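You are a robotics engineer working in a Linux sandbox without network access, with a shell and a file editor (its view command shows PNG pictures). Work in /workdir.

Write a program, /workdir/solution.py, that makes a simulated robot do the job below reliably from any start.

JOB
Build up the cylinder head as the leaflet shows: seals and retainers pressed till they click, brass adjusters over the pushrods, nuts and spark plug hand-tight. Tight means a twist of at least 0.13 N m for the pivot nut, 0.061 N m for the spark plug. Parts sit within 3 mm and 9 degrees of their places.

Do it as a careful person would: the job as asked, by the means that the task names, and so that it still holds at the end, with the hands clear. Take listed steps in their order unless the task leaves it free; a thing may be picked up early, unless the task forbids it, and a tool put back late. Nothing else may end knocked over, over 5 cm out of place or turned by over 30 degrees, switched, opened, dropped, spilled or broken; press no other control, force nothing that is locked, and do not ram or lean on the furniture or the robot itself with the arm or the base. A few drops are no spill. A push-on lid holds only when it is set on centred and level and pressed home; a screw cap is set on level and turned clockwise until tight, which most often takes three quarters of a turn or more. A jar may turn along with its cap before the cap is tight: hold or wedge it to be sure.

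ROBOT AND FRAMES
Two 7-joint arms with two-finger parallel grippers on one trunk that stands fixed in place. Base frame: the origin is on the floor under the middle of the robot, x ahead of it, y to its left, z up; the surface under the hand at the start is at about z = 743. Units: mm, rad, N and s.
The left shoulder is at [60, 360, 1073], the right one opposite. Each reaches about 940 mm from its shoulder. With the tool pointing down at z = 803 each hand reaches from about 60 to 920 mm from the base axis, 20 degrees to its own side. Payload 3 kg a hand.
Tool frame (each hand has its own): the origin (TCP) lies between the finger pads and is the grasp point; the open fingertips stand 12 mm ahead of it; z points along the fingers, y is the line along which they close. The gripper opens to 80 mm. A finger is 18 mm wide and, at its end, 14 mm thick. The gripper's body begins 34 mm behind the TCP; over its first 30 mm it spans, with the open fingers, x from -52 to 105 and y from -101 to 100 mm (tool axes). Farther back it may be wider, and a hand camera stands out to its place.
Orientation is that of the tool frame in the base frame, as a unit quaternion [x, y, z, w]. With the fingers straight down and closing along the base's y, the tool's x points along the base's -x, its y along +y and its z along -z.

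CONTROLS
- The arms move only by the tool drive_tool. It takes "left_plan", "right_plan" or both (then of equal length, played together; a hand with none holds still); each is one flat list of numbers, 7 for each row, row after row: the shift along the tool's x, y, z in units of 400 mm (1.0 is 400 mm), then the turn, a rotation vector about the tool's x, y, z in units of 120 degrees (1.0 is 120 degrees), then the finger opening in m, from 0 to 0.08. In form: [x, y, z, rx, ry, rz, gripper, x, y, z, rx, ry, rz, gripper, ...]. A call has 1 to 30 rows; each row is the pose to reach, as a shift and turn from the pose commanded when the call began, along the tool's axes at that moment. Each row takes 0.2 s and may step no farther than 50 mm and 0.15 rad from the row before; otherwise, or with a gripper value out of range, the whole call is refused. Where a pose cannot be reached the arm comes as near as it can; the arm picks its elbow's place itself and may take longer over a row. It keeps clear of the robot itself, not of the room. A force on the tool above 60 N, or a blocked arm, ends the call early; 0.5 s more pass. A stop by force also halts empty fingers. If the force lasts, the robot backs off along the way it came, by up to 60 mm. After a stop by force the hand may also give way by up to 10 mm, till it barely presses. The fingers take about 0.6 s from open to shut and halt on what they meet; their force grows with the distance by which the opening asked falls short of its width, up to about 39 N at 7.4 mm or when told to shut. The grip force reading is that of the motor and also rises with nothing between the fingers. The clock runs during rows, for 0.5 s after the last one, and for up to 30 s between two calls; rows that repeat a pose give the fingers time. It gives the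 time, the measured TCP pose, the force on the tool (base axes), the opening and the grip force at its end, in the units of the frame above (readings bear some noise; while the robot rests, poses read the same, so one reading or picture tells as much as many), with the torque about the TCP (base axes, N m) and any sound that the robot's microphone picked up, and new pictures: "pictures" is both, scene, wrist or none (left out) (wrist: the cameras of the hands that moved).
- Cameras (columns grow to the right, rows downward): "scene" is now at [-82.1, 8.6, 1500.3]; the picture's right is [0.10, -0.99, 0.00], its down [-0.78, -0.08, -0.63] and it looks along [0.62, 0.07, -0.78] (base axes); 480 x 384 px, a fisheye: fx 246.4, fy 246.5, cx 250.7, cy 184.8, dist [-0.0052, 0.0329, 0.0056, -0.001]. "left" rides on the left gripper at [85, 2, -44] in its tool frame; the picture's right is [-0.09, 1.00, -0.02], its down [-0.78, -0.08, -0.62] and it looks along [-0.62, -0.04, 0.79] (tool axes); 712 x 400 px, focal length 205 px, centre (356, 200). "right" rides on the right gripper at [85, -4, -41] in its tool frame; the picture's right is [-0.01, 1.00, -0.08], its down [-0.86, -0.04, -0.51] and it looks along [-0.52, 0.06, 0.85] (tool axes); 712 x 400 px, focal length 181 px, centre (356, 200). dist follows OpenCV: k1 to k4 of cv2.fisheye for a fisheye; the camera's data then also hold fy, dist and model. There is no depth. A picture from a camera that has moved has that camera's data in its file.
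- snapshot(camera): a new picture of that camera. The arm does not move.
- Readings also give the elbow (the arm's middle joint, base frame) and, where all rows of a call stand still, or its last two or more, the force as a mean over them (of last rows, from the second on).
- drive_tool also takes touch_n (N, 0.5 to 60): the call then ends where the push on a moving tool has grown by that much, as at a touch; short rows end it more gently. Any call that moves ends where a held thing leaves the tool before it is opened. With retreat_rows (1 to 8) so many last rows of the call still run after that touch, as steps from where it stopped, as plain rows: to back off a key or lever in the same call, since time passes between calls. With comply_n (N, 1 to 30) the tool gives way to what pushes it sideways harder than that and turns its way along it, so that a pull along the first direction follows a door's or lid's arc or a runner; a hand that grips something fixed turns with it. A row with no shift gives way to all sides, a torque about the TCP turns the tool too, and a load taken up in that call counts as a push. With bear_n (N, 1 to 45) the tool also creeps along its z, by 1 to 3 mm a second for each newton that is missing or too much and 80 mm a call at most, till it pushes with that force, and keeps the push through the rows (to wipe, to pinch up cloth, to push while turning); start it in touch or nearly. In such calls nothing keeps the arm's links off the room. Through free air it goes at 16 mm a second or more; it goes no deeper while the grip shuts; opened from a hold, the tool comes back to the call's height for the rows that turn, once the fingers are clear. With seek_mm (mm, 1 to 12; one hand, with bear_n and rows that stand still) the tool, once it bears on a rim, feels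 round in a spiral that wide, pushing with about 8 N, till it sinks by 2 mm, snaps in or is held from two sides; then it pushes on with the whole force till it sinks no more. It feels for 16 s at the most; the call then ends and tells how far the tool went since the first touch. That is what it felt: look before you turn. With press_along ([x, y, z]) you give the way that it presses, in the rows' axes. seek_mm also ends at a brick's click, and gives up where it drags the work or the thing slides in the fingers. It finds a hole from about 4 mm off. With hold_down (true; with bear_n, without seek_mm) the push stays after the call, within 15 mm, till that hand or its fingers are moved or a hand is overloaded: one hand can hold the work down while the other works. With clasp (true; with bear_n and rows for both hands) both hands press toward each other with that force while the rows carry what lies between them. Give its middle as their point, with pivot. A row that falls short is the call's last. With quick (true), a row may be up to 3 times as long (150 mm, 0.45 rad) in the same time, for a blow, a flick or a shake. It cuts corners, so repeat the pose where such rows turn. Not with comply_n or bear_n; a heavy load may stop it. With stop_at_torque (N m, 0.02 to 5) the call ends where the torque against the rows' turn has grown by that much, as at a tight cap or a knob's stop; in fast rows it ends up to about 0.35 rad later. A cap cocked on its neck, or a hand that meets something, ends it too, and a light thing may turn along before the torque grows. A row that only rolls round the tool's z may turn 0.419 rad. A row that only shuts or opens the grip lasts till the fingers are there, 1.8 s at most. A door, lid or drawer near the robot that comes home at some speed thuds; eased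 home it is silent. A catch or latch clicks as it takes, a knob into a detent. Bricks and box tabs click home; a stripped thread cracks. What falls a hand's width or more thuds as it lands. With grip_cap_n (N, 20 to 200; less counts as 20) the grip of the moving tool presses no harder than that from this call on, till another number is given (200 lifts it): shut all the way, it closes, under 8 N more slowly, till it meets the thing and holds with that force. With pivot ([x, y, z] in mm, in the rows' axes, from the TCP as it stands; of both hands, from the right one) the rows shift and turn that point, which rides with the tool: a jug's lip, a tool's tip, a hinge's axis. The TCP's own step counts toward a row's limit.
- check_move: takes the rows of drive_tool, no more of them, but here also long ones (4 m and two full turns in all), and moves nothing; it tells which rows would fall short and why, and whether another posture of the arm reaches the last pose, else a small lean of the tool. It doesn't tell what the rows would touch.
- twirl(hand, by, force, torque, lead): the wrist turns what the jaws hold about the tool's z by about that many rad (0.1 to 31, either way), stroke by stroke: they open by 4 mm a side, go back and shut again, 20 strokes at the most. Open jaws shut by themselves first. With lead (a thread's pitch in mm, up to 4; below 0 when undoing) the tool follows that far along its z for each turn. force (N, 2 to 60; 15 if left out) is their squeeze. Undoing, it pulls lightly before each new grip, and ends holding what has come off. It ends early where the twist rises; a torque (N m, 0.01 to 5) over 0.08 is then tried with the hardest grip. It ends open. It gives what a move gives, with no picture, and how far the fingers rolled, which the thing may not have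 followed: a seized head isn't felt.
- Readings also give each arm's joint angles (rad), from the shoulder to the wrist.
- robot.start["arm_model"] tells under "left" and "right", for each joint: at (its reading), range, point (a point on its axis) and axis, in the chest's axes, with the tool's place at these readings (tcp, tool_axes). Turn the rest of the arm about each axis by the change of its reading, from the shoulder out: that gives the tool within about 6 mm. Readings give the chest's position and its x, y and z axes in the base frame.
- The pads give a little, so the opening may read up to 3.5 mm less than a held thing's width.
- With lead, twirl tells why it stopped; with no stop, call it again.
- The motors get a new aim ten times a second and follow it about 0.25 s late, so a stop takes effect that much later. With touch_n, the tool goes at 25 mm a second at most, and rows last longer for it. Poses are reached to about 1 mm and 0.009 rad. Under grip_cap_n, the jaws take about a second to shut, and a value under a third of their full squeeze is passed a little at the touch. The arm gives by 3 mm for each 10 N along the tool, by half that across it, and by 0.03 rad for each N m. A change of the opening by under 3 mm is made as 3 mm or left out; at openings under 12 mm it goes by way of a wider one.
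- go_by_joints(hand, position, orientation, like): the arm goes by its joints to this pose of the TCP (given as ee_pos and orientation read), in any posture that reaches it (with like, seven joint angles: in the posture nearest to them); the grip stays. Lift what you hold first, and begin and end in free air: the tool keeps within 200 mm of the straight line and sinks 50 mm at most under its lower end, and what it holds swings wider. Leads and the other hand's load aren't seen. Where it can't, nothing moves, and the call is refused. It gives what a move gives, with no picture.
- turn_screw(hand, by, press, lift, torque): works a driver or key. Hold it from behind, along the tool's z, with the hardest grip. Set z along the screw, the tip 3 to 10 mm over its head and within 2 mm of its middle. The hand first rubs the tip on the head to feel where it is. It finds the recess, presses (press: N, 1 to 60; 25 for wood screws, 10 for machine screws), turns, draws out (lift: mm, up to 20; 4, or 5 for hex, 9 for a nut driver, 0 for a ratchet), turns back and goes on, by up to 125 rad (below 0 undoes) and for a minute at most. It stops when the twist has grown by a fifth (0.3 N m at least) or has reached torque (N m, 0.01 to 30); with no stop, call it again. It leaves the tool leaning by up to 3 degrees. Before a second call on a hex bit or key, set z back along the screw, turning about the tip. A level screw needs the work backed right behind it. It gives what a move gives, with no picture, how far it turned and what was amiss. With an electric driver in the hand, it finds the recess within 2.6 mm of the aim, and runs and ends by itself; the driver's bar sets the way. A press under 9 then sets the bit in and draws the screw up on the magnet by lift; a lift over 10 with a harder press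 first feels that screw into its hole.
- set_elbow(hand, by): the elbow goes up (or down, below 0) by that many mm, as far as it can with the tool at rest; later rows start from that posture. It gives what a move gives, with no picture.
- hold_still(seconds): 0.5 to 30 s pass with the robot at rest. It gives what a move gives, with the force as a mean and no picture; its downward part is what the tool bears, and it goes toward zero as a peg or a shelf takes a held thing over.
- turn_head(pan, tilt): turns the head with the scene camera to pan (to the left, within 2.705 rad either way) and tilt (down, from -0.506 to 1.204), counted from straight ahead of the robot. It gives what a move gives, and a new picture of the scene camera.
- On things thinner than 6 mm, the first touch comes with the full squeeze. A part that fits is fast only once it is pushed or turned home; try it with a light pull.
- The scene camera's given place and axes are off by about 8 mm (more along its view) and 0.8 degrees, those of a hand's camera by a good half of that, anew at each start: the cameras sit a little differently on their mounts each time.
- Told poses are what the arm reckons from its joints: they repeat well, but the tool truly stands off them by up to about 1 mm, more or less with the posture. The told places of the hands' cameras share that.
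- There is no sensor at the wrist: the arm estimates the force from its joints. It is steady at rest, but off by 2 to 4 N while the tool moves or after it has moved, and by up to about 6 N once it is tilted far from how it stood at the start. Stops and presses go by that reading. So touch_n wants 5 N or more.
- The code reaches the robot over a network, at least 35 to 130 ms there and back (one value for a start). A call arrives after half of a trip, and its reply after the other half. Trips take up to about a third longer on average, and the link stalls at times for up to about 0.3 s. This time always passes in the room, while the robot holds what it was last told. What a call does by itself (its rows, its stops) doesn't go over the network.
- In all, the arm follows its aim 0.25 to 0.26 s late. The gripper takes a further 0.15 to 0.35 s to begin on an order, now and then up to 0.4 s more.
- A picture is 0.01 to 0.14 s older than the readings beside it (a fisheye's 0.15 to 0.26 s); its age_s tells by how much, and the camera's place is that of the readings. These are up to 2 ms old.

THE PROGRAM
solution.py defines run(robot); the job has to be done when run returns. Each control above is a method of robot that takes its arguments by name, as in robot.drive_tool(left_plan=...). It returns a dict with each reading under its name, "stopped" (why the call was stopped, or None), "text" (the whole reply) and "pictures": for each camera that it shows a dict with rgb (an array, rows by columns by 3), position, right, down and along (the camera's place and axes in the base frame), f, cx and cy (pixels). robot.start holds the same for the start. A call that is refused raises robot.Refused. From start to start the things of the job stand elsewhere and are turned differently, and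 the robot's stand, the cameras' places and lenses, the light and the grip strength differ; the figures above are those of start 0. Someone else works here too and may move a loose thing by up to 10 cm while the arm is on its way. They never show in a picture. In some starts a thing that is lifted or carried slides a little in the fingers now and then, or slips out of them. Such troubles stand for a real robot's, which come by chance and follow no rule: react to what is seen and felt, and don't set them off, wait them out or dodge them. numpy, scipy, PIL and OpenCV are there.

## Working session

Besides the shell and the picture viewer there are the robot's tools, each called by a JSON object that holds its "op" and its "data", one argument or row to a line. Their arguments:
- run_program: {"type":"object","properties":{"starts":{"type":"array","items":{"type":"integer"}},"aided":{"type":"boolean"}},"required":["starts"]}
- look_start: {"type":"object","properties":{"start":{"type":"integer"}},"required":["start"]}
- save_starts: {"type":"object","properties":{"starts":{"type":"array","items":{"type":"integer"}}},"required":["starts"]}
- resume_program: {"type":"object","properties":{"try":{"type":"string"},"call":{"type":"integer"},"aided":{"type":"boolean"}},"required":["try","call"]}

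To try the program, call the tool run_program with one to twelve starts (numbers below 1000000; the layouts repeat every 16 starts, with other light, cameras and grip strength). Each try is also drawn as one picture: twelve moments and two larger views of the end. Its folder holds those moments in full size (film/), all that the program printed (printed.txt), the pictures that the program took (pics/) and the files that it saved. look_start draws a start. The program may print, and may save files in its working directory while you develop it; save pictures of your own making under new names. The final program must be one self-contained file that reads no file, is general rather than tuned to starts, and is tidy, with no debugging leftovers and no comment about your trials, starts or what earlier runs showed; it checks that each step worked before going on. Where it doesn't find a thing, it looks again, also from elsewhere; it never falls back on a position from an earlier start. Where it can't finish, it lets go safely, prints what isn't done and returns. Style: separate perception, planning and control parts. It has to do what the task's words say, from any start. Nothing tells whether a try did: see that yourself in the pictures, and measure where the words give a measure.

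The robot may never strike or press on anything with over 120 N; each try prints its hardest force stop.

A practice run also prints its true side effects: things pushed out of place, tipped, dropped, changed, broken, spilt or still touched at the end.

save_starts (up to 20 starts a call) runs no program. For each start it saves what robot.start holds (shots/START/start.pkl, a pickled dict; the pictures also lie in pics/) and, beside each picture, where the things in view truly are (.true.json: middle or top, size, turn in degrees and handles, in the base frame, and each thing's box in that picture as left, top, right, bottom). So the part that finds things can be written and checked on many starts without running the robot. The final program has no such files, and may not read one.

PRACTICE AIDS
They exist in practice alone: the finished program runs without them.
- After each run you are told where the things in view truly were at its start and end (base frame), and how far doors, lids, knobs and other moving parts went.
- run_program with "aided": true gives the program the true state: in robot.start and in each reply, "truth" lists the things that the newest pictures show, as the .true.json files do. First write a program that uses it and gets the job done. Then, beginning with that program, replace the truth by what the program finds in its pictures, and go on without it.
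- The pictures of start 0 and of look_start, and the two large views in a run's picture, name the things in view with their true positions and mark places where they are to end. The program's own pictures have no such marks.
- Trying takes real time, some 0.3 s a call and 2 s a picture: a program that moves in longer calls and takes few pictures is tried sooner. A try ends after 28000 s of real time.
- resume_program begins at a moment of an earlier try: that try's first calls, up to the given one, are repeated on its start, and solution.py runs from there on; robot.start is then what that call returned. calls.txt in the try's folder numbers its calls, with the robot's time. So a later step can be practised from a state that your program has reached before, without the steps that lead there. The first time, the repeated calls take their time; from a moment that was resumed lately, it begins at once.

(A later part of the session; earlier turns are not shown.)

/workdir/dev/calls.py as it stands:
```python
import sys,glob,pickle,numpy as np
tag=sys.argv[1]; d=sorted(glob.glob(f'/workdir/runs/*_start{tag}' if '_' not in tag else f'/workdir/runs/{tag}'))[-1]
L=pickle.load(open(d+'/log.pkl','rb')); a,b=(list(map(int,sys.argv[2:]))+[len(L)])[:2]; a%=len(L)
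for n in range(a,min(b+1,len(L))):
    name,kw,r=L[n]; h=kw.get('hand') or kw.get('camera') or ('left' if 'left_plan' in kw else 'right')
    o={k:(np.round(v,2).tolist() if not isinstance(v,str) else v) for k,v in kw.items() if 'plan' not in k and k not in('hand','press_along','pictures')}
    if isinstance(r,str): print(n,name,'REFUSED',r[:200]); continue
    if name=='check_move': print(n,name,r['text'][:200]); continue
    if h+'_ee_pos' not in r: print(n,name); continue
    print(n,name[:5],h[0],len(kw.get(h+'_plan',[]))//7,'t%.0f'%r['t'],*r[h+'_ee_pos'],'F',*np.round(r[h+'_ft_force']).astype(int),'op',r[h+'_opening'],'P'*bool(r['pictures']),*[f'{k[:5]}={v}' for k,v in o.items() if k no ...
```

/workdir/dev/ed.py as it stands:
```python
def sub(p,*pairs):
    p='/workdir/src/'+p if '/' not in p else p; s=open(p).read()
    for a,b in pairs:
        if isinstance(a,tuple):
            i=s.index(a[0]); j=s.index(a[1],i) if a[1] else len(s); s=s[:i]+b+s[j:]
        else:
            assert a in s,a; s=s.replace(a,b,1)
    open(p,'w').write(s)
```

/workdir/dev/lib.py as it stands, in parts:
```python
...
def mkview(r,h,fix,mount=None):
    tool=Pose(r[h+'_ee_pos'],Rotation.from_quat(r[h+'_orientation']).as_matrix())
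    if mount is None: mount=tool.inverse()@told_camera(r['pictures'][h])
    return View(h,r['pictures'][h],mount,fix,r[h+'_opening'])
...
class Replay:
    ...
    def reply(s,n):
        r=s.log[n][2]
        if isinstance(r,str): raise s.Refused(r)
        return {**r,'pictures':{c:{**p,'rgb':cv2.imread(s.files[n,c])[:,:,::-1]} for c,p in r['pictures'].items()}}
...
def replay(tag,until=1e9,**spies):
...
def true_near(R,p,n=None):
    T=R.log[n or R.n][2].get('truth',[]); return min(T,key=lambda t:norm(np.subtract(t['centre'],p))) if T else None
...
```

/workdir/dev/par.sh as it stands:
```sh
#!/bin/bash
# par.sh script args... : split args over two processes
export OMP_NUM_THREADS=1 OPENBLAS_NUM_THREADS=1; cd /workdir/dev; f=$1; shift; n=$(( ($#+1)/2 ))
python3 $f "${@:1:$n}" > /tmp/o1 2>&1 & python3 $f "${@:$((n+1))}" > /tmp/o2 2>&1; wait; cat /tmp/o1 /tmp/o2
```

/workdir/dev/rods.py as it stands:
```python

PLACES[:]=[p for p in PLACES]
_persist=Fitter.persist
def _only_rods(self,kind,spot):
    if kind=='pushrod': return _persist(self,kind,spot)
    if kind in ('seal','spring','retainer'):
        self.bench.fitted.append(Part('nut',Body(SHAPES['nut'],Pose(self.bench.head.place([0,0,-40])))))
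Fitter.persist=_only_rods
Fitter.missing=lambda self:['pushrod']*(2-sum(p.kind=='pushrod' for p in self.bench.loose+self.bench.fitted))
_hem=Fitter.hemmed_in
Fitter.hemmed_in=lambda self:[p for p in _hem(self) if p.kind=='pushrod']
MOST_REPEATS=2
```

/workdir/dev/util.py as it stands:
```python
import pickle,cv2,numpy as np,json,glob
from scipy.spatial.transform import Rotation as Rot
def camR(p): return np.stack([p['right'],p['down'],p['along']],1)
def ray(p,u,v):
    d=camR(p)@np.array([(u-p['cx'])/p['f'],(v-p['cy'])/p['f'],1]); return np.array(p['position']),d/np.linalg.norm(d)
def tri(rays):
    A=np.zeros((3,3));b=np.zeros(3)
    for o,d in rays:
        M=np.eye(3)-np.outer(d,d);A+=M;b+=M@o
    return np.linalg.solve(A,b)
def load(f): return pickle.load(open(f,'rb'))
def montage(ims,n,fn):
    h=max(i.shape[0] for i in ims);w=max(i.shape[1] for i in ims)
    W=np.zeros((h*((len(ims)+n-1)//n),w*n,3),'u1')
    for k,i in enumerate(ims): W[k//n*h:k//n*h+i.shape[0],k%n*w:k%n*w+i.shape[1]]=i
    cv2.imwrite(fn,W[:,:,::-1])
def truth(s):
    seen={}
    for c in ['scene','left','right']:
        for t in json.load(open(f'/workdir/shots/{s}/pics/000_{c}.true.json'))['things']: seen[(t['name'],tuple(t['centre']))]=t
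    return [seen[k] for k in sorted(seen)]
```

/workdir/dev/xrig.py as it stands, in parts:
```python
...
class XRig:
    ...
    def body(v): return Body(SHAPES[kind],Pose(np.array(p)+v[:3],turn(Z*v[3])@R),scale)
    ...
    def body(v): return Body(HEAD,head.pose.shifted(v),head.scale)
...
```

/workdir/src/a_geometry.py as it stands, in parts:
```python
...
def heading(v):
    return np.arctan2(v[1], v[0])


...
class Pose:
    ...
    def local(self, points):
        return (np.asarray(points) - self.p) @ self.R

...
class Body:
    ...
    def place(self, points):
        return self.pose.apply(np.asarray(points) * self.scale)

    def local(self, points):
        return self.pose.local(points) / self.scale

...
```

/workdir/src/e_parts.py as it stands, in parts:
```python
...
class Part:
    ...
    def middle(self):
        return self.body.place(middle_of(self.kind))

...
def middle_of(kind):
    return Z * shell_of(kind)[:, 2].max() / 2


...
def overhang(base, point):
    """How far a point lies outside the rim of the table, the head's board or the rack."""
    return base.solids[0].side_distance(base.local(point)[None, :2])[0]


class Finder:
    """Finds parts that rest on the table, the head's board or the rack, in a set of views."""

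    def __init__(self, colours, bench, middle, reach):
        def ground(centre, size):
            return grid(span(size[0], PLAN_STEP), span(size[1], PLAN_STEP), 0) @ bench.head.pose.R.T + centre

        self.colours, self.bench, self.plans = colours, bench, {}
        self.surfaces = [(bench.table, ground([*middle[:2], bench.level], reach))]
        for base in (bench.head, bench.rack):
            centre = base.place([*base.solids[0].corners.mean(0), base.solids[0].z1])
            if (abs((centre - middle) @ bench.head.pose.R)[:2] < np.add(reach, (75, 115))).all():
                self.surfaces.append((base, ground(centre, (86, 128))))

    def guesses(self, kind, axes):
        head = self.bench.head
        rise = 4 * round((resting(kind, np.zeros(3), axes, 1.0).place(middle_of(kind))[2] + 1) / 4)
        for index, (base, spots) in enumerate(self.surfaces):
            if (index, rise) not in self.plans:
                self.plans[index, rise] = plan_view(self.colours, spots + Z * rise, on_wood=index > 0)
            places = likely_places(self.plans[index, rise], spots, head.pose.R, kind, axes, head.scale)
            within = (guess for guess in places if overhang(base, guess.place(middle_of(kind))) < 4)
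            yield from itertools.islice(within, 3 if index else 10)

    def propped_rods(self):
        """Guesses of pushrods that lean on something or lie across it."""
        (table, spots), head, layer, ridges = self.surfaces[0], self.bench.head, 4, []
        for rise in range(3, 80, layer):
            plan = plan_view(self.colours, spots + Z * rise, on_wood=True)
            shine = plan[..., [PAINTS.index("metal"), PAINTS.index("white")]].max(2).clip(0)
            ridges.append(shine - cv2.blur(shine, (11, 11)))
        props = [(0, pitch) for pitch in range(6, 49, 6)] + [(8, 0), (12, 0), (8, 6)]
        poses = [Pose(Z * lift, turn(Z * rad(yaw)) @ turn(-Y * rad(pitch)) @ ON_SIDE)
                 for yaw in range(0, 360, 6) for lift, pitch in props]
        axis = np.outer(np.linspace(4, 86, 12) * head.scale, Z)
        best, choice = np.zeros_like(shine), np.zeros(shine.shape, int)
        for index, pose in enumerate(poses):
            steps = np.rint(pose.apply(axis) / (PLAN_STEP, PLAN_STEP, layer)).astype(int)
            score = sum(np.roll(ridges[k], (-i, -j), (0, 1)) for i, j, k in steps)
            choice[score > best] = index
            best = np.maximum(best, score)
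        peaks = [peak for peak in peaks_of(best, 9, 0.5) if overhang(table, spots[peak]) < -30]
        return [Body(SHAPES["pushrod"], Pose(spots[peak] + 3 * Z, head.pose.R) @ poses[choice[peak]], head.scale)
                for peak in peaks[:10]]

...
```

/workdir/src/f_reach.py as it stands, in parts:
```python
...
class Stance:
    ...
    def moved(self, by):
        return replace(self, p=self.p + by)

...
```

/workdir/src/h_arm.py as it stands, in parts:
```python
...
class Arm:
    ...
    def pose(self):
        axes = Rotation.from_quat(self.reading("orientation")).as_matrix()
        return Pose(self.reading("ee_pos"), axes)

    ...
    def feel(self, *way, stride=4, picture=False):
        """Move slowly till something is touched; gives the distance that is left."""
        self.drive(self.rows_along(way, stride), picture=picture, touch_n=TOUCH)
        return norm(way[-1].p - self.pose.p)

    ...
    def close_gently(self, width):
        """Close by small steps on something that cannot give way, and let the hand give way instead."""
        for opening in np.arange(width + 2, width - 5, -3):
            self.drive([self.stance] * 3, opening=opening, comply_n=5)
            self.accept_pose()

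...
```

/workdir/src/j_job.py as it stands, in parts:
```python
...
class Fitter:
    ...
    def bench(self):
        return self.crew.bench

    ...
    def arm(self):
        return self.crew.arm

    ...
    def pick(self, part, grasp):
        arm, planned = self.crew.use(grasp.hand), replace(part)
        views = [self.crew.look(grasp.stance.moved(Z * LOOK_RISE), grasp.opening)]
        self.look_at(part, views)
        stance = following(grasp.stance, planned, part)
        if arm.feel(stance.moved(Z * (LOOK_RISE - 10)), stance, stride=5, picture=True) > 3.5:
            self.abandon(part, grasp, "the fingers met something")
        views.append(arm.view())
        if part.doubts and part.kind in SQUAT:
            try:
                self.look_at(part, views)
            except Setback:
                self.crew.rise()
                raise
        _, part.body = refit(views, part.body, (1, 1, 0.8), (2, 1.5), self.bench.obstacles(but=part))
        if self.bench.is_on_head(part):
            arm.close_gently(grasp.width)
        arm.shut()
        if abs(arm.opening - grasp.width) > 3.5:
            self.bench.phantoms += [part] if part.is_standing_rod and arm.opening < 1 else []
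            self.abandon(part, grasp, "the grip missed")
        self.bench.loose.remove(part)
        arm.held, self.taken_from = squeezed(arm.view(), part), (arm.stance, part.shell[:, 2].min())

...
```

{"op": "run_program", "data": {
  "starts": [117,119,120,121,122,123,124,125,126,127],
  "aided": true
}}

```text
start 117: the program ran to its end; ended at 413 s after 129 calls; force stops 0; side effects: vg rocker0 was dropped, not set down; picture: runs/028_start117/film.png
truly, at the start (base frame, mm): valve spring middle [543.0, -18.0, 750.0], turned 2.0 degrees; pushrod middle [706.0, -357.0, 784.0], turned 83.0 degrees; rocker arm middle [621.0, -346.0, 746.0], turned 66.0 degrees; valve spring middle [669.0, 123.0, 750.0], turned -71.0 degrees; pushrod middle [700.0, -405.0, 784.0], turned 83.0 degrees; rocker arm middle [502.0, -159.0, 746.0], turned 2.0 degrees; stem seal middle [547.0, -143.0, 742.0], turned 122.0 degrees; spring retainer middle [606.0, -283.0, 741.0], turned -19.0 degrees; pivot nut middle [647.0, -422.0, 743.0], turned 94.0 degrees; stem seal middle [577.0, 28.0, 742.0], turned 177.0 degrees; pivot nut middle [557.0, -272.0, 743.0], turned 111.0 degrees; spark plug middle [670.0, -246.0, 765.0], turned -44.0 degrees; leaflet middle [912.0, -147.0, 862.0], turned -91.0 degrees
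truly, at the end (base frame, mm): valve spring middle [543.0, -18.0, 750.0], turned 2.0 degrees; pushrod middle [715.0, -157.0, 811.0], turned -7.0 degrees; rocker arm middle [620.0, -341.0, 746.0], turned 32.0 degrees; valve spring middle [669.0, 123.0, 750.0], turned -71.0 degrees; pushrod middle [720.0, -113.0, 811.0], turned -157.0 degrees; rocker arm middle [502.0, -159.0, 746.0], turned 2.0 degrees; stem seal middle [547.0, -143.0, 742.0], turned 122.0 degrees; spring retainer middle [606.0, -283.0, 741.0], turned -19.0 degrees; pivot nut middle [647.0, -422.0, 743.0], turned 94.0 degrees; stem seal middle [577.0, 28.0, 742.0], turned 177.0 degrees; pivot nut middle [557.0, -272.0, 743.0], turned 111.0 degrees; spark plug middle [670.0, -246.0, 765.0], turned -44.0 degrees
DROP 8 pushrod: the pushrod slipped out of the fingers
pushrod: it did not go in
pushrod: the pushrod is not where it was
DROP 4 pushrod: the rocker slipped out of the fingers
The cylinder head is built up.

start 119: the program ran to its end; ended at 156 s after 53 calls; force stops 0; side effects: none; picture: runs/028_start119/film.png
truly, at the start (base frame, mm): valve spring middle [509.0, 83.0, 752.0], turned -84.0 degrees; pushrod middle [635.0, -382.0, 788.0], turned 81.0 degrees; rocker arm middle [560.0, 165.0, 747.0], turned 166.0 degrees; valve spring middle [635.0, -38.0, 752.0], turned -13.0 degrees; pushrod middle [627.0, -432.0, 788.0], turned 81.0 degrees; rocker arm middle [701.0, -12.0, 747.0], turned 102.0 degrees; stem seal middle [488.0, -224.0, 743.0], turned -131.0 degrees; spring retainer middle [504.0, 182.0, 742.0], turned 164.0 degrees; pivot nut middle [529.0, -326.0, 744.0], turned -165.0 degrees; stem seal middle [826.0, 44.0, 743.0], turned 133.0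 degrees; spring retainer middle [694.0, -400.0, 742.0], turned -60.0 degrees; pivot nut middle [454.0, 142.0, 744.0], turned 100.0 degrees; spark plug middle [586.0, -448.0, 748.0], turned 67.0 degrees
truly, at the end (base frame, mm): valve spring middle [509.0, 83.0, 752.0], turned -84.0 degrees; pushrod middle [657.0, -139.0, 816.0], turned 83.0 degrees; rocker arm middle [560.0, 165.0, 747.0], turned 166.0 degrees; valve spring middle [635.0, -38.0, 752.0], turned -13.0 degrees; pushrod middle [650.0, -184.0, 816.0], turned 172.0 degrees; rocker arm middle [701.0, -12.0, 747.0], turned 102.0 degrees; stem seal middle [488.0, -224.0, 743.0], turned -131.0 degrees; spring retainer middle [504.0, 182.0, 742.0], turned 164.0 degrees; pivot nut middle [529.0, -326.0, 744.0], turned -165.0 degrees; stem seal middle [826.0, 44.0, 743.0], turned 133.0 degrees; spring retainer middle [694.0, -400.0, 742.0], turned -60.0 degrees; pivot nut middle [454.0, 142.0, 744.0], turned 100.0 degrees; spark plug middle [586.0, -448.0, 748.0], turned 67.0 degrees
DROP 4 pushrod: the pushrod slipped out of the fingers
The cylinder head is built up.

start 120: the program ran to its end; ended at 202 s after 69 calls; force stops 0; side effects: none; picture: runs/028_start120/film.png
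truly, at the start (base frame, mm): valve spring middle [679.0, 241.0, 750.0], turned -150.0 degrees; pushrod middle [769.0, -224.0, 784.0], turned 91.0 degrees; rocker arm middle [570.0, 185.0, 746.0], turned -14.0 degrees; valve spring middle [542.0, 294.0, 750.0], turned -80.0 degrees; pushrod middle [770.0, -272.0, 784.0], turned 91.0 degrees; rocker arm middle [580.0, -298.0, 746.0], turned -150.0 degrees; stem seal middle [607.0, -211.0, 742.0], turned -115.0 degrees; spring retainer middle [515.0, 78.0, 741.0], turned -88.0 degrees; pivot nut middle [581.0, -63.0, 743.0], turned 30.0 degrees; spring retainer middle [877.0, 277.0, 741.0], turned 174.0 degrees; pivot nut middle [623.0, 216.0, 743.0], turned -104.0 degrees; spark plug middle [692.0, -264.0, 747.0], turned -163.0 degrees
truly, at the end (base frame, mm): valve spring middle [679.0, 241.0, 750.0], turned -150.0 degrees; pushrod middle [748.0, 20.0, 811.0], turned 93.0 degrees; rocker arm middle [570.0, 185.0, 746.0], turned -14.0 degrees; valve spring middle [542.0, 294.0, 750.0], turned -80.0 degrees; pushrod middle [750.0, -22.0, 811.0], turned 120.0 degrees; rocker arm middle [580.0, -298.0, 746.0], turned -150.0 degrees; stem seal middle [607.0, -211.0, 742.0], turned -115.0 degrees; spring retainer middle [515.0, 78.0, 741.0], turned -88.0 degrees; pivot nut middle [581.0, -63.0, 743.0], turned 30.0 degrees; stem seal middle [807.0, -316.0, 742.0], turned 13.0 degrees; spring retainer middle [877.0, 277.0, 741.0], turned 174.0 degrees; pivot nut middle [623.0, 216.0, 743.0], turned -104.0 degrees; spark plug middle [689.0, -204.0, 747.0], turned -179.0 degrees
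DROP 7 pushrod: the pushrod slipped out of the fingers
The cylinder head is built up.

start 121: the program ran to its end; ended at 180 s after 59 calls; force stops 0; side effects: none; picture: runs/028_start121/film.png
truly, at the start (base frame, mm): valve spring middle [438.0, 129.0, 746.0], turned -169.0 degrees; pushrod middle [674.0, -56.0, 780.0], turned 92.0 degrees; rocker arm middle [424.0, 361.0, 742.0], turned 176.0 degrees; valve spring middle [395.0, 213.0, 746.0], turned 61.0 degrees; pushrod middle [703.0, -125.0, 780.0], turned 104.0 degrees; rocker arm middle [565.0, -117.0, 742.0], turned 43.0 degrees; stem seal middle [424.0, 67.0, 739.0], turned -8.0 degrees; spring retainer middle [745.0, -38.0, 738.0], turned -103.0 degrees; pivot nut middle [368.0, 152.0, 740.0], turned 64.0 degrees; stem seal middle [469.0, 479.0, 739.0], turned -58.0 degrees; spring retainer middle [449.0, 8.0, 738.0], turned 160.0 degrees; spark plug middle [490.0, -116.0, 744.0], turned -34.0 degrees
truly, at the end (base frame, mm): valve spring middle [438.0, 129.0, 746.0], turned -169.0 degrees; pushrod middle [616.0, 154.0, 807.0], turned 96.0 degrees; rocker arm middle [424.0, 361.0, 742.0], turned 176.0 degrees; valve spring middle [395.0, 213.0, 746.0], turned 61.0 degrees; pushrod middle [626.0, 113.0, 807.0], turned 44.0 degrees; rocker arm middle [565.0, -117.0, 742.0], turned 43.0 degrees; stem seal middle [424.0, 67.0, 739.0], turned -8.0 degrees; spring retainer middle [745.0, -38.0, 738.0], turned -103.0 degrees; pivot nut middle [368.0, 152.0, 740.0], turned 64.0 degrees; stem seal middle [469.0, 479.0, 739.0], turned -58.0 degrees; spring retainer middle [449.0, 8.0, 738.0], turned 160.0 degrees; spark plug middle [490.0, -116.0, 744.0], turned -34.0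 degrees
DROP 7 pushrod: the pushrod slipped out of the fingers
The cylinder head is built up.

start 122: the program ran to its end; ended at 491 s after 186 calls; force stops 0; side effects: none; picture: runs/028_start122/film.png
truly, at the start (base frame, mm): valve spring middle [379.0, -89.0, 753.0], turned 72.0 degrees; pushrod middle [598.0, -303.0, 789.0], turned 88.0 degrees; rocker arm middle [459.0, -263.0, 749.0], turned -141.0 degrees; valve spring middle [615.0, 33.0, 753.0], turned 166.0 degrees; pushrod middle [598.0, -378.0, 789.0], turned 86.0 degrees; rocker arm middle [360.0, -318.0, 749.0], turned 5.0 degrees; stem seal middle [457.0, 106.0, 745.0], turned 79.0 degrees; spring retainer middle [537.0, 129.0, 744.0], turned -72.0 degrees; pivot nut middle [556.0, -483.0, 746.0], turned 42.0 degrees; stem seal middle [459.0, 39.0, 745.0], turned -96.0 degrees; spring retainer middle [469.0, -481.0, 744.0], turned 131.0 degrees; pivot nut middle [520.0, 256.0, 746.0], turned 7.0 degrees; spark plug middle [651.0, -459.0, 750.0], turned -36.0 degrees; leaflet middle [797.0, -134.0, 872.0], turned -91.0 degrees
truly, at the end (base frame, mm): valve spring middle [379.0, -89.0, 753.0], turned 72.0 degrees; pushrod middle [606.0, -85.0, 817.0], turned 85.0 degrees; rocker arm middle [459.0, -263.0, 749.0], turned -141.0 degrees; valve spring middle [615.0, 33.0, 753.0], turned 166.0 degrees; pushrod middle [617.0, -274.0, 768.0], turned -169.0 degrees; rocker arm middle [360.0, -318.0, 749.0], turned 5.0 degrees; stem seal middle [457.0, 106.0, 745.0], turned 79.0 degrees; spring retainer middle [537.0, 129.0, 744.0], turned -72.0 degrees; pivot nut middle [556.0, -483.0, 746.0], turned 42.0 degrees; stem seal middle [459.0, 39.0, 745.0], turned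 -96.0 degrees; spring retainer middle [469.0, -481.0, 744.0], turned 131.0 degrees; pivot nut middle [520.0, 256.0, 746.0], turned 7.0 degrees; spark plug middle [651.0, -459.0, 750.0], turned -36.0 degrees
DROP 9 pushrod: the pushrod slipped out of the fingers
pushrod: the pushrod is not where it was
pushrod: the grip missed
pushrod: the pushrod is not where it was
pushrod: the grip missed
pushrod: the grip missed
Stopped: Impasse('the pushrod could not be fitted')
Not done: pushrod, rocker, rocker, nut, nut, plug

start 123: the program ran to its end; ended at 181 s after 60 calls; force stops 0; side effects: none; picture: runs/028_start123/film.png
truly, at the start (base frame, mm): valve spring middle [538.0, 556.0, 749.0], turned 17.0 degrees; pushrod middle [723.0, 7.0, 786.0], turned 100.0 degrees; rocker arm middle [678.0, -43.0, 745.0], turned -157.0 degrees; valve spring middle [577.0, 323.0, 749.0], turned -177.0 degrees; pushrod middle [740.0, -68.0, 786.0], turned 100.0 degrees; rocker arm middle [511.0, 85.0, 745.0], turned 64.0 degrees; stem seal middle [456.0, 507.0, 741.0], turned 72.0 degrees; spring retainer middle [525.0, 408.0, 740.0], turned 169.0 degrees; pivot nut middle [675.0, 328.0, 742.0], turned -15.0 degrees; stem seal middle [496.0, -40.0, 741.0], turned -102.0 degrees; spring retainer middle [546.0, -62.0, 740.0], turned -117.0 degrees; pivot nut middle [498.0, 212.0, 742.0], turned 137.0 degrees; spark plug middle [837.0, -96.0, 746.0], turned 81.0 degrees
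truly, at the end (base frame, mm): pushrod middle [673.0, -2.0, 741.0], turned 105.0 degrees; rocker arm middle [678.0, -43.0, 745.0], turned -157.0 degrees; valve spring middle [577.0, 323.0, 749.0], turned -177.0 degrees; pushrod middle [473.0, -142.0, 738.0], turned -87.0 degrees; rocker arm middle [511.0, 85.0, 745.0], turned 64.0 degrees; spring retainer middle [525.0, 408.0, 740.0], turned 169.0 degrees; stem seal middle [496.0, -40.0, 741.0], turned -102.0 degrees; spring retainer middle [546.0, -62.0, 740.0], turned -117.0 degrees; pivot nut middle [498.0, 212.0, 742.0], turned 137.0 degrees; spark plug middle [835.0, -101.0, 746.0], turned 71.0 degrees; top tool cabinet drawer middle [80.0, -777.0, 848.0], slid to 0.0 (shut 0.0, open 375.0)
truly, parts that move: top tool cabinet drawer slides from 0 (shut) to 375 (open) mm: 0 at the start, 0 to 0 on the way, 0 at the end
DROP 8 pushrod: the pushrod slipped out of the fingers
pushrod: the pushrod slipped out of the fingers
pushrod: the pushrod slipped out of the fingers
Stopped: Impasse('the pushrod could not be fitted')
Not done: pushrod, pushrod, rocker, rocker, nut, nut, plug

start 124: the program ran to its end; ended at 245 s after 81 calls; force stops 0; side effects: none; picture: runs/028_start124/film.png
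truly, at the start (base frame, mm): valve spring middle [567.0, 314.0, 747.0], turned 8.0 degrees; pushrod middle [778.0, -191.0, 784.0], turned 86.0 degrees; rocker arm middle [599.0, 3.0, 742.0], turned -74.0 degrees; valve spring middle [549.0, 115.0, 747.0], turned -170.0 degrees; pushrod middle [774.0, -243.0, 784.0], turned 86.0 degrees; rocker arm middle [626.0, -221.0, 742.0], turned -86.0 degrees; stem seal middle [719.0, 263.0, 738.0], turned 167.0 degrees; spring retainer middle [533.0, -258.0, 737.0], turned -56.0 degrees; pivot nut middle [600.0, 123.0, 739.0], turned 150.0 degrees; stem seal middle [594.0, 211.0, 738.0], turned -60.0 degrees; spring retainer middle [792.0, 403.0, 737.0], turned 117.0 degrees; pivot nut middle [764.0, -354.0, 739.0], turned -60.0 degrees; spark plug middle [518.0, -132.0, 743.0], turned -178.0 degrees
truly, at the end (base frame, mm): valve spring middle [567.0, 314.0, 747.0], turned 8.0 degrees; pushrod middle [783.0, 52.0, 814.0], turned 96.0 degrees; rocker arm middle [599.0, 3.0, 742.0], turned -74.0 degrees; valve spring middle [549.0, 115.0, 747.0], turned -170.0 degrees; pushrod middle [780.0, 5.0, 814.0], turned -124.0 degrees; rocker arm middle [626.0, -221.0, 742.0], turned -86.0 degrees; stem seal middle [719.0, 263.0, 738.0], turned 167.0 degrees; spring retainer middle [533.0, -258.0, 737.0], turned -56.0 degrees; pivot nut middle [600.0, 123.0, 739.0], turned 150.0 degrees; stem seal middle [594.0, 211.0, 738.0], turned -60.0 degrees; spring retainer middle [792.0, 403.0, 737.0], turned 117.0 degrees; pivot nut middle [764.0, -354.0, 739.0], turned -60.0 degrees; spark plug middle [518.0, -132.0, 743.0], turned -178.0 degrees
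DROP 9 pushrod: the pushrod slipped out of the fingers
The cylinder head is built up.

start 125: the program ran to its end; ended at 191 s after 65 calls; force stops 0; side effects: none; picture: runs/028_start125/film.png
truly, at the start (base frame, mm): valve spring middle [406.0, 20.0, 752.0], turned -131.0 degrees; pushrod middle [680.0, -87.0, 790.0], turned 104.0 degrees; rocker arm middle [684.0, 42.0, 766.0], turned 86.0 degrees; valve spring middle [418.0, 170.0, 752.0], turned 29.0 degrees; pushrod middle [692.0, -138.0, 790.0], turned 104.0 degrees; rocker arm middle [367.0, 249.0, 747.0], turned -18.0 degrees; stem seal middle [669.0, 164.0, 744.0], turned -122.0 degrees; spring retainer middle [475.0, 409.0, 742.0], turned -72.0 degrees; pivot nut middle [592.0, -130.0, 745.0], turned 79.0 degrees; stem seal middle [557.0, 421.0, 744.0], turned -20.0 degrees; spring retainer middle [377.0, 361.0, 742.0], turned -19.0 degrees; pivot nut middle [489.0, 41.0, 745.0], turned -116.0 degrees; spark plug middle [447.0, 327.0, 749.0], turned -107.0 degrees; leaflet middle [848.0, 96.0, 861.0], turned -80.0 degrees
truly, at the end (base frame, mm): valve spring middle [406.0, 20.0, 752.0], turned -131.0 degrees; pushrod middle [611.0, 146.0, 819.0], turned 108.0 degrees; rocker arm middle [684.0, 42.0, 766.0], turned 86.0 degrees; valve spring middle [418.0, 170.0, 752.0], turned 29.0 degrees; pushrod middle [622.0, 101.0, 819.0], turned 26.0 degrees; rocker arm middle [367.0, 249.0, 747.0], turned -18.0 degrees; spring retainer middle [475.0, 409.0, 742.0], turned -72.0 degrees; pivot nut middle [592.0, -130.0, 745.0], turned 79.0 degrees; spring retainer middle [377.0, 361.0, 742.0], turned -19.0 degrees; pivot nut middle [489.0, 41.0, 745.0], turned -116.0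 degrees; spark plug middle [447.0, 327.0, 749.0], turned -107.0 degrees
DROP 6 pushrod: the pushrod slipped out of the fingers
The cylinder head is built up.

start 126: the program ran to its end; ended at 177 s after 62 calls; force stops 0; side effects: none; picture: runs/028_start126/film.png
truly, at the start (base frame, mm): valve spring middle [389.0, -141.0, 761.0], turned 105.0 degrees; pushrod middle [592.0, -333.0, 799.0], turned 78.0 degrees; rocker arm middle [522.0, 241.0, 757.0], turned 119.0 degrees; valve spring middle [470.0, 96.0, 761.0], turned -150.0 degrees; pushrod middle [576.0, -411.0, 799.0], turned 80.0 degrees; rocker arm middle [417.0, -265.0, 757.0], turned -90.0 degrees; spring retainer middle [573.0, 17.0, 752.0], turned 104.0 degrees; pivot nut middle [450.0, -459.0, 754.0], turned -50.0 degrees; stem seal middle [434.0, -108.0, 753.0], turned -27.0 degrees; spring retainer middle [582.0, 94.0, 752.0], turned 24.0 degrees; pivot nut middle [459.0, 209.0, 754.0], turned -73.0 degrees; spark plug middle [645.0, -454.0, 758.0], turned -146.0 degrees
truly, at the end (base frame, mm): valve spring middle [389.0, -141.0, 761.0], turned 105.0 degrees; pushrod middle [606.0, -164.0, 829.0], turned -69.0 degrees; rocker arm middle [522.0, 241.0, 757.0], turned 119.0 degrees; valve spring middle [470.0, 96.0, 761.0], turned -150.0 degrees; pushrod middle [613.0, -119.0, 829.0], turned 80.0 degrees; rocker arm middle [417.0, -265.0, 757.0], turned -90.0 degrees; stem seal middle [666.0, -323.0, 753.0], turned -69.0 degrees; spring retainer middle [573.0, 17.0, 752.0], turned 104.0 degrees; pivot nut middle [450.0, -459.0, 754.0], turned -50.0 degrees; stem seal middle [434.0, -108.0, 753.0], turned -27.0 degrees; spring retainer middle [582.0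, 94.0, 752.0], turned 24.0 degrees; pivot nut middle [459.0, 209.0, 754.0], turned -73.0 degrees; spark plug middle [645.0, -454.0, 758.0], turned -146.0 degrees
DROP 9 pushrod: the pushrod slipped out of the fingers
The cylinder head is built up.

start 127: the program ran to its end; ended at 432 s after 154 calls; force stops 0; side effects: none; picture: runs/028_start127/film.png
truly, at the start (base frame, mm): valve spring middle [449.0, -63.0, 757.0], turned -173.0 degrees; pushrod middle [641.0, -305.0, 791.0], turned 88.0 degrees; rocker arm middle [453.0, -138.0, 753.0], turned 79.0 degrees; valve spring middle [522.0, 91.0, 757.0], turned -81.0 degrees; pushrod middle [639.0, -352.0, 791.0], turned 88.0 degrees; rocker arm middle [668.0, 57.0, 753.0], turned -156.0 degrees; stem seal middle [410.0, 195.0, 750.0], turned -35.0 degrees; spring retainer middle [471.0, 291.0, 749.0], turned 172.0 degrees; pivot nut middle [395.0, 85.0, 751.0], turned 161.0 degrees; stem seal middle [496.0, -406.0, 750.0], turned 116.0 degrees; spring retainer middle [435.0, -189.0, 749.0], turned 86.0 degrees; pivot nut middle [556.0, 138.0, 751.0], turned -17.0 degrees; spark plug middle [450.0, -367.0, 754.0], turned -169.0 degrees
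truly, at the end (base frame, mm): valve spring middle [449.0, -63.0, 757.0], turned -173.0 degrees; pushrod middle [633.0, -60.0, 818.0], turned 86.0 degrees; rocker arm middle [453.0, -138.0, 753.0], turned 79.0 degrees; valve spring middle [522.0, 91.0, 757.0], turned -81.0 degrees; pushrod middle [662.0, -173.0, 764.0], turned 20.0 degrees; rocker arm middle [668.0, 57.0, 753.0], turned -156.0 degrees; stem seal middle [410.0, 195.0, 750.0], turned -35.0 degrees; spring retainer middle [471.0, 291.0, 749.0], turned 172.0 degrees; pivot nut middle [395.0, 85.0, 751.0], turned 161.0 degrees; spring retainer middle [435.0, -189.0, 749.0], turned 86.0 degrees; pivot nut middle [556.0, 138.0, 751.0], turned -17.0 degrees; spark plug middle [450.0, -367.0, 754.0], turned -169.0 degrees
DROP 8 pushrod: the pushrod slipped out of the fingers
pushrod: the grip missed
pushrod: the pushrod is not where it was
pushrod: the grip missed
pushrod: the grip missed
Stopped: Impasse('the pushrod could not be fitted')
Not done: pushrod, rocker, rocker, nut, nut, plug
```

```bash
cd /workdir/dev && export OMP_NUM_THREADS=1 OPENBLAS_NUM_THREADS=1 && cat > r39.py <<'E'
from lib import *
d=lambda a:round(np.degrees(a))
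for arg in sys.argv[1:]:
    tag,n1=arg.split(':'); ims=[]
    def desc(p): return f"{p.kind} {p.middle.round()} pitch {d(np.arcsin(np.clip(p.uprightness,-1,1)))} hd {d(heading(p.level_axis))}"
    def tr(R,p): t=true_near(R,p.middle); return t and f"| true {t['centre']} {t['yaw']+90} {t['foot_top_z']}"
    def f(R,r,views,*a,**k):
        if len(r)<5: print(R.n,'found',[desc(p) for p in r],r and tr(R,r[0]))
    def s(R,r,views,part,b): print(R.n,'  sighted',r and desc(r),tr(R,part))
    def ff(R,r,crew,o):
        if r: g=r[0]; print(R.n,'plan',g.hand,'yaw',d(g.stance.yaw),'tilt',d(g.stance.tilt),'op',round(g.opening),'at',g.held.body.local([0,0,6]).round(),'->',d(r[1].tilt))
    def sh(R,r,arm):
        print(R.n,'  shut',arm.opening,arm.pose.p)
        if len(ims)<6: ims.append(cv2.resize(R.reply(R.n)['pictures'][arm.hand]['rgb'][::-1,::-1][0:400,156:556],(260,260)))
    print('==',tag); replay(tag,int(n1),find_parts=f,sighted=s,Crew__first_followable=ff,Arm__shut=sh); montage(ims,6,f'/workdir/v/s_{tag}.png')
E
./par.sh r39.py 028_start122:135 028_start123:99 028_start127:99 | cut -c1-170; python3 -c "
import cv2,numpy as np
I=[cv2.imread(f'/workdir/v/s_028_start{s}.png') for s in (122,123,127)]; w=max(i.shape[1] for i in I)
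cv2.imwrite('/workdir/v/b.png',np.vstack([np.pad(i,((0,0),(0,w-i.shape[1]),(0,0))) for i in I]))"; python3 calls.py 028_start123 36 60 | cut -c1-200
```

```text
== 028_start122
16 plan right yaw 0 tilt 0 op 24 at [ 0.  0. 78.] -> 0
17   sighted pushrod [ 601. -377.  790.] pitch 90 hd 0 | true [598.0, -378.0, 789.0] 176.0 [744.0, 834.0]
19   shut 5.0 [ 601.1 -376.5  828.5]
DROP 9 pushrod: the pushrod slipped out of the fingers
26 found [] []
41 found ['pushrod [ 546. -621.  744.] pitch 0 hd -4'] | true [556.0, -483.0, 746.0] 132.0 [740.0, 753.0]
44 plan right yaw 0 tilt 0 op 24 at [ 0.  0. 78.] -> 0
45   sighted pushrod [ 602. -303.  788.] pitch 90 hd 0 | true [598.0, -303.0, 789.0] 178.0 [744.0, 834.0]
47   shut 5.9 [ 601.9 -303.9  826.7]
59 plan right yaw -4 tilt 38 op 24 at [-0.  7. 72.] -> -52
60   sighted None | true [556.0, -483.0, 746.0] 132.0 [740.0, 753.0]
pushrod: the pushrod is not where it was
63 found [] []
85 found ['pushrod [ 361. -605.  744.] pitch 0 hd -4'] | true [469.0, -481.0, 744.0] 221.0 [740.0, 748.0]
87 plan right yaw -4 tilt 38 op 24 at [ 0.  7. 72.] -> -52
88   sighted pushrod [ 363. -608.  744.] pitch 0 hd -5 | true [469.0, -481.0, 744.0] 221.0 [740.0, 748.0]
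90   shut 0.0 [ 393.6 -610.3  756.6]
pushrod: the grip missed
97 found [] []
114 found ['pushrod [ 534. -621.  744.] pitch 0 hd -4'] | true [556.0, -483.0, 746.0] 132.0 [740.0, 753.0]
117 plan right yaw -4 tilt 38 op 24 at [ 0.  7. 72.] -> -52
118   sighted None | true [556.0, -483.0, 746.0] 132.0 [740.0, 753.0]
pushrod: the pushrod is not where it was
121 found [] []
== 028_start123
18 plan right yaw 10 tilt -18 op 24 at [-0. -0. 80.] -> -18
19   sighted pushrod [740. -68. 786.] pitch 90 hd 0 | true [740.0, -68.0, 786.0] 190.0 [740.0, 833.0]
21   shut 5.0 [737.8 -68.5 827.8]
DROP 8 pushrod: the pushrod slipped out of the fingers
30 found ['pushrod [815. -44. 739.] pitch 0 hd 166'] | true [815.0, -43.0, 738.0] 165.0 [735.0, 742.0]
33 plan left yaw 10 tilt 0 op 24 at [ 0.  0. 78.] -> 0
34   sighted pushrod [723.   6. 786.] pitch 90 hd 0 | true [723.0, 7.0, 786.0] 190.0 [740.0, 833.0]
36   shut 6.3 [723.4   6.3 825.8]
pushrod: the pushrod slipped out of the fingers
40 found ['pushrod [673.  -1. 739.] pitch 0 hd 16'] | true [673.0, -2.0, 741.0] 195.0 [735.0, 747.0]
43 plan right yaw -14 tilt -6 op 15 at [ 0.  4. 75.] -> -6
44   sighted pushrod [816. -45. 739.] pitch 0 hd 165 | true [815.0, -43.0, 738.0] 165.0 [735.0, 742.0]
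46   shut 4.6 [784.8 -37.3 749.1]
53 plan left yaw -170 tilt 38 op 24 at [ 0.  7. 72.] -> -52
55   sighted pushrod [ 550. -150.  739.] pitch 0 hd -170 | true [549.0, -151.0, 738.0] 190.0 [735.0, 742.0]
57   shut 4.6 [ 517.1 -155.5  750.5]
pushrod: the pushrod slipped out of the fingers
Stopped: Impasse('the pushrod could not be fitted')
Not done: pushrod, pushrod, rocker, rocker, nut, nut, plug
== 028_start127
16 plan right yaw 0 tilt 0 op 24 at [ 0.  0. 78.] -> 0
17   sighted pushrod [ 639. -352.  792.] pitch 90 hd 0 | true [639.0, -352.0, 791.0] 178.0 [748.0, 834.0]
19   shut 4.8 [ 638.8 -351.6  829.2]
DROP 8 pushrod: the pushrod slipped out of the fingers
26 found [] []
54 found ['pushrod [ 652. -179.  767.] pitch 0 hd 103'] | true [651.0, -176.0, 764.0] -77.0 [761.0, 768.0]
56 plan right yaw 0 tilt 0 op 24 at [ 0.  0. 78.] -> 0
57   sighted pushrod [ 641. -305.  791.] pitch 90 hd 0 | true [641.0, -305.0, 791.0] 178.0 [748.0, 834.0]
59   shut 4.8 [ 640.7 -304.2  830.3]
67 plan right yaw -47 tilt 12 op 26 at [ 0.  6. 46.] -> 12
68   sighted pushrod [ 651. -178.  767.] pitch 0 hd 104 | true [651.0, -176.0, 764.0] -77.0 [761.0, 768.0]
70   shut 0.0 [ 652.1 -177.4  780.9]
pushrod: the grip missed
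76 found [] []
90 found ['pushrod [869. 396. 748.] pitch 0 hd -2'] | true [668.0, 57.0, 753.0] -66.0 [745.0, 762.0]
91 plan left yaw -2 tilt 0 op 24 at [-0.  4. 14.] -> 0
92   sighted None | true [668.0, 57.0, 753.0] -66.0 [745.0, 762.0]
pushrod: the pushrod is not where it was
95 found [] []
36 drive l 2 t109 723.4 6.3 825.8 F 1 0 0 op 6.3 P   
37 drive l 16 t111 721.2 18.3 874.2 F 1 1 1 op 0.0  the held thing left the tool  
38 drive l 4 t112 691.6 13.4 906.0 F 1 1 -2 op 79.9 P   
39 drive l 14 t116 710.9 46.5 905.7 F 1 0 -1 op 79.9 P   
40 drive l 22 t120 710.8 -10.3 905.3 F 0 1 0 op 79.9 P   
41 drive l 18 t129 329.5 539.6 1111.8 F 2 1 -1 op 79.9    
42 set_e l 0 t131 329.7 539.4 1111.6 F 0 1 -1 op 79.9  by=250   
43 check_move every row is in reach
44 drive r 20 t136 782.3 -36.1 798.7 F 1 -3 0 op 15.8 P   
45 drive r 14 t139 784.7 -37.3 748.9 F 0 -1 0 op 15.8 P   
46 drive r 2 t141 784.8 -37.3 749.1 F 0 -1 0 op 4.6 P   
47 drive r 15 t144 519.4 -155.2 769.4 F 0 -1 1 op 4.6    
48 drive r 11 t147 519.3 -155.7 748.8 F -3 -1 0 op 4.6  TOUCH  
49 drive r 12 t150 519.3 -155.7 748.8 F -3 -1 -1 op 9.2    
50 drive r 2 t151 519.4 -155.7 748.8 F -3 -1 -1 op 15.2    
51 drive r 4 t153 519.1 -155.4 792.5 F -3 0 -1 op 15.2    
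52 drive r 15 t159 330.5 -539.8 1110.2 F 0 -4 1 op 15.2    
53 check_move every row is in reach
54 drive l 23 t165 503.6 -127.5 815.1 F 2 2 -2 op 24.4    
55 drive l 3 t166 511.3 -157.5 801.2 F 1 1 -1 op 24.4 P   
56 drive l 14 t170 517.1 -155.6 750.5 F 2 2 0 op 24.4 P   
57 drive l 2 t172 517.1 -155.5 750.5 F 1 2 0 op 4.6 P   
58 drive l 26 t174 516.9 -156.2 949.3 F 1 2 -1 op 0.0  the held thing left the tool thud 
59 drive l 23 t180 339.2 509.2 1102.7 F 1 0 -1 op 0.0    
60 drive l 2 t181 331.0 539.7 1109.3 F 2 0 -1 op 0.0    
```

View /workdir/v/b.png

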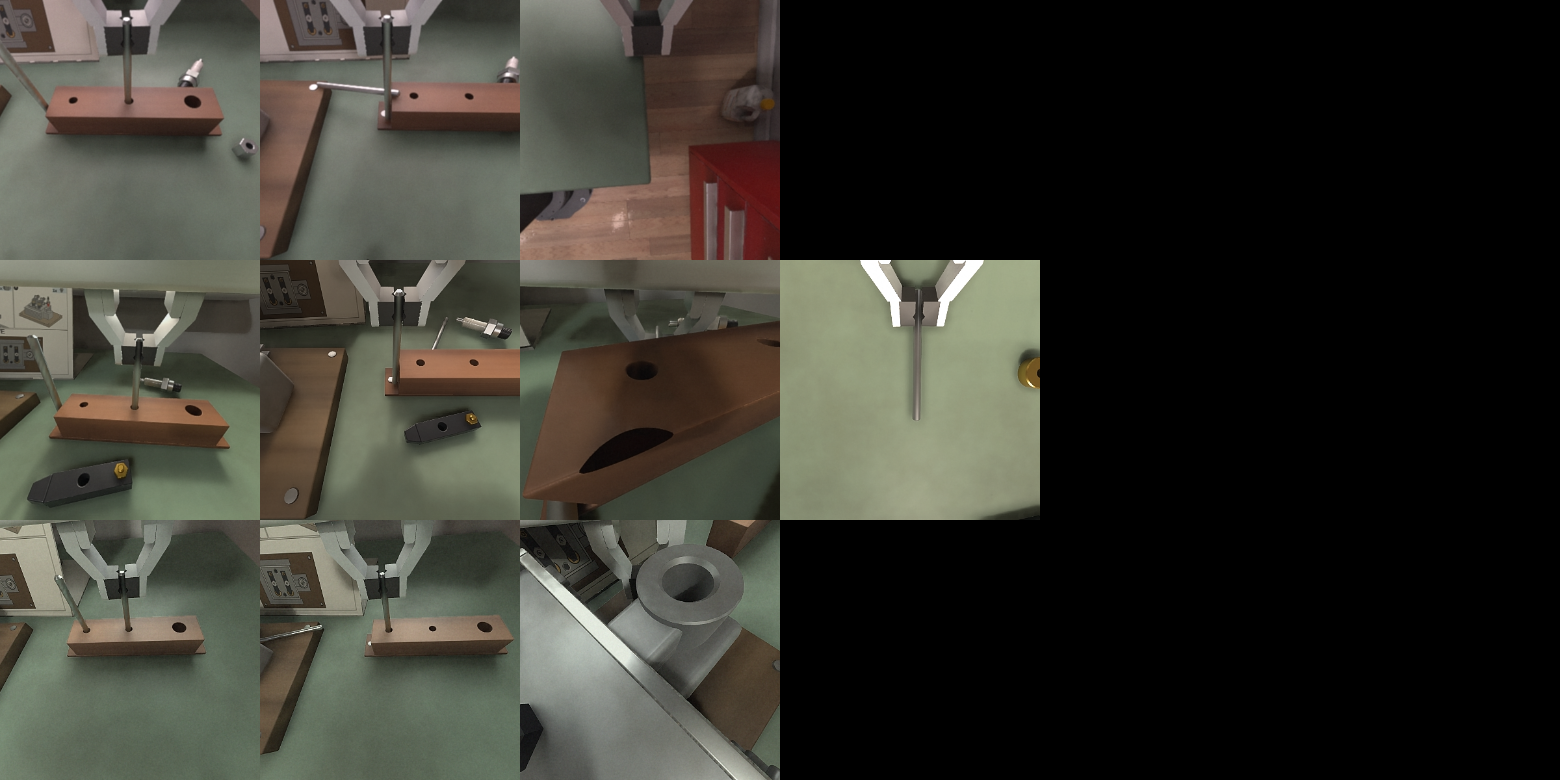

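```bash
cd /workdir/dev && export OMP_NUM_THREADS=1 OPENBLAS_NUM_THREADS=1 && ./par.sh r34.py 028_start122 028_start127; cat > x.py <<'E'
from ed import sub
sub('e_parts.py',
('range(3, 80, layer)','range(3, 96, layer)'),
('''[(0, pitch) for pitch in range(6, 49, 6)] + [(8, 0), (12, 0), (8, 6)]''','''[*itertools.product((0, 18), range(0, 49, 6)), (8, 0), (12, 0), (8, 6)]'''),
('''            within = (guess for guess in places if overhang(base, guess.place(middle_of(kind))) < 4)
''','''            limit = -self.RIM if kind == "pushrod" and base is self.bench.table else 4
            within = (guess for guess in places if overhang(base, guess.place(middle_of(kind))) < limit)
'''),
('overhang(table, spots[peak]) < -30]','overhang(table, spots[peak]) < -self.RIM]'),
('''in a set of views."""

''','''in a set of views."""

    RIM = 30  # so near the table's edge, the edge itself may pass for a pushrod

'''))
sub('j_job.py',
('''            arm.close_gently(grasp.width)
''','''            arm.close_gently(grasp.width)
        elif part.kind == "pushrod" and part.lying:
            arm.feel(stance.moved(-3.5 * Z), stride=1)
'''))
E
python3 x.py; echo; sed -i 's/MOST_REPEATS=2/MOST_REPEATS=3/' rods.py; ./par.sh t21.py 028 025 | sed 's/array//g' | cut -c1-220; ./mk.sh drop all rods rec
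```

```text
028_start122 0 4; 028_start127 0 4; 
028_start122 26 3 2s true [617.0, -274.0, 768.0] old [] new [] 
028_start122 41 12 11s true [617.0, -274.0, 768.0] old [([ 546., -621.,  744.])] new [(([ 619., -270.,  769.]), 11)] [None, ('right', 0, 'skew', 0, 24), None] 1s
028_start122 63 3 2s true [617.0, -274.0, 768.0] old [] new [] 
028_start122 85 12 10s true [617.0, -274.0, 768.0] old [([ 361., -605.,  744.])] new [(([ 618., -272.,  770.]), 10)] 
028_start127 26 3 2s true [651.0, -176.0, 764.0] old [] new [(([ 652., -177.,  764.]), -1)] [None, None, None] 1s
028_start127 54 12 10s true [651.0, -176.0, 764.0] old [([ 652., -179.,  767.])] new [(([ 652., -179.,  767.]), 0)] 
028_start127 76 3 2s true [662.0, -173.0, 764.0] old [] new [(([ 661., -172.,  766.]), -1)] [None, None, None] 1s
028_start127 90 12 10s true [662.0, -173.0, 764.0] old [([869., 396., 748.])] new [(([ 662., -174.,  767.]), 0)] 
025_start111 199 3 2s true [682.0, -218.0, 747.0] old [([ 681., -219.,  750.])] new [(([ 681., -219.,  748.]), 0)] [None, ('right', -18, 'skew', -15, 20), None] 1s
025_start111 224 12 9s true [682.0, -218.0, 747.0] old [([ 681., -220.,  749.])] new [(([ 681., -220.,  748.]), 0)] 
025_start111 238 12 10s true [682.0, -218.0, 747.0] old [([ 681., -220.,  750.])] new [(([ 681., -220.,  748.]), 0)] 
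025_start111 258 12 10s true [682.0, -218.0, 747.0] old [] new [(([ 683., -218.,  748.]), 0)] 
025_start89 167 2 2s true [750.0, -72.0, 736.0] old [([754., -71., 737.])] new [(([754., -70., 738.]), 0)] [None, ('right', -6, 'skew', -60, 61), None] 1s
025_start89 302 3 2s true [770.0, -73.0, 736.0] old [([612., -95., 736.])] new [(([612., -95., 738.]), 0)] [None, ('left', 0, 'skew', 0, 24), None] 1s
025_start89 307 3 2s true [770.0, -73.0, 736.0] old [([771., -74., 737.])] new [(([771., -74., 738.]), 0)] [None, None, None] 1s
025_start89 351 12 10s true [770.0, -73.0, 736.0] old [([771., -74., 738.])] new [(([771., -74., 738.]), 0)] 
025_start98 196 3 2s true [676.0, -99.0, 760.0] old [] new [(([ 677., -100.,  762.]), 16)] [None, ('right', -6, 'skew', -15, 20), None] 1s
025_start98 218 12 9s true [676.0, -99.0, 760.0] old [([891., 447., 749.])] new [(([ 678., -100.,  762.]), 13)] 
025_start98 248 12 9s true [676.0, -99.0, 760.0] old [([873., 519., 748.])] new [(([ 678., -100.,  763.]), 13)] 
025_start98 272 12 9s true [676.0, -99.0, 760.0] old [([906., 389., 748.])] new [(([ 679., -100.,  762.]), 16)] 
025_start99 199 3 2s true [676.0, -245.0, 753.0] old [([ 675., -245.,  754.])] new [(([ 675., -245.,  754.]), 16)] [None, ('right', 0, 'skew', 0, 24), None] 1s
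```

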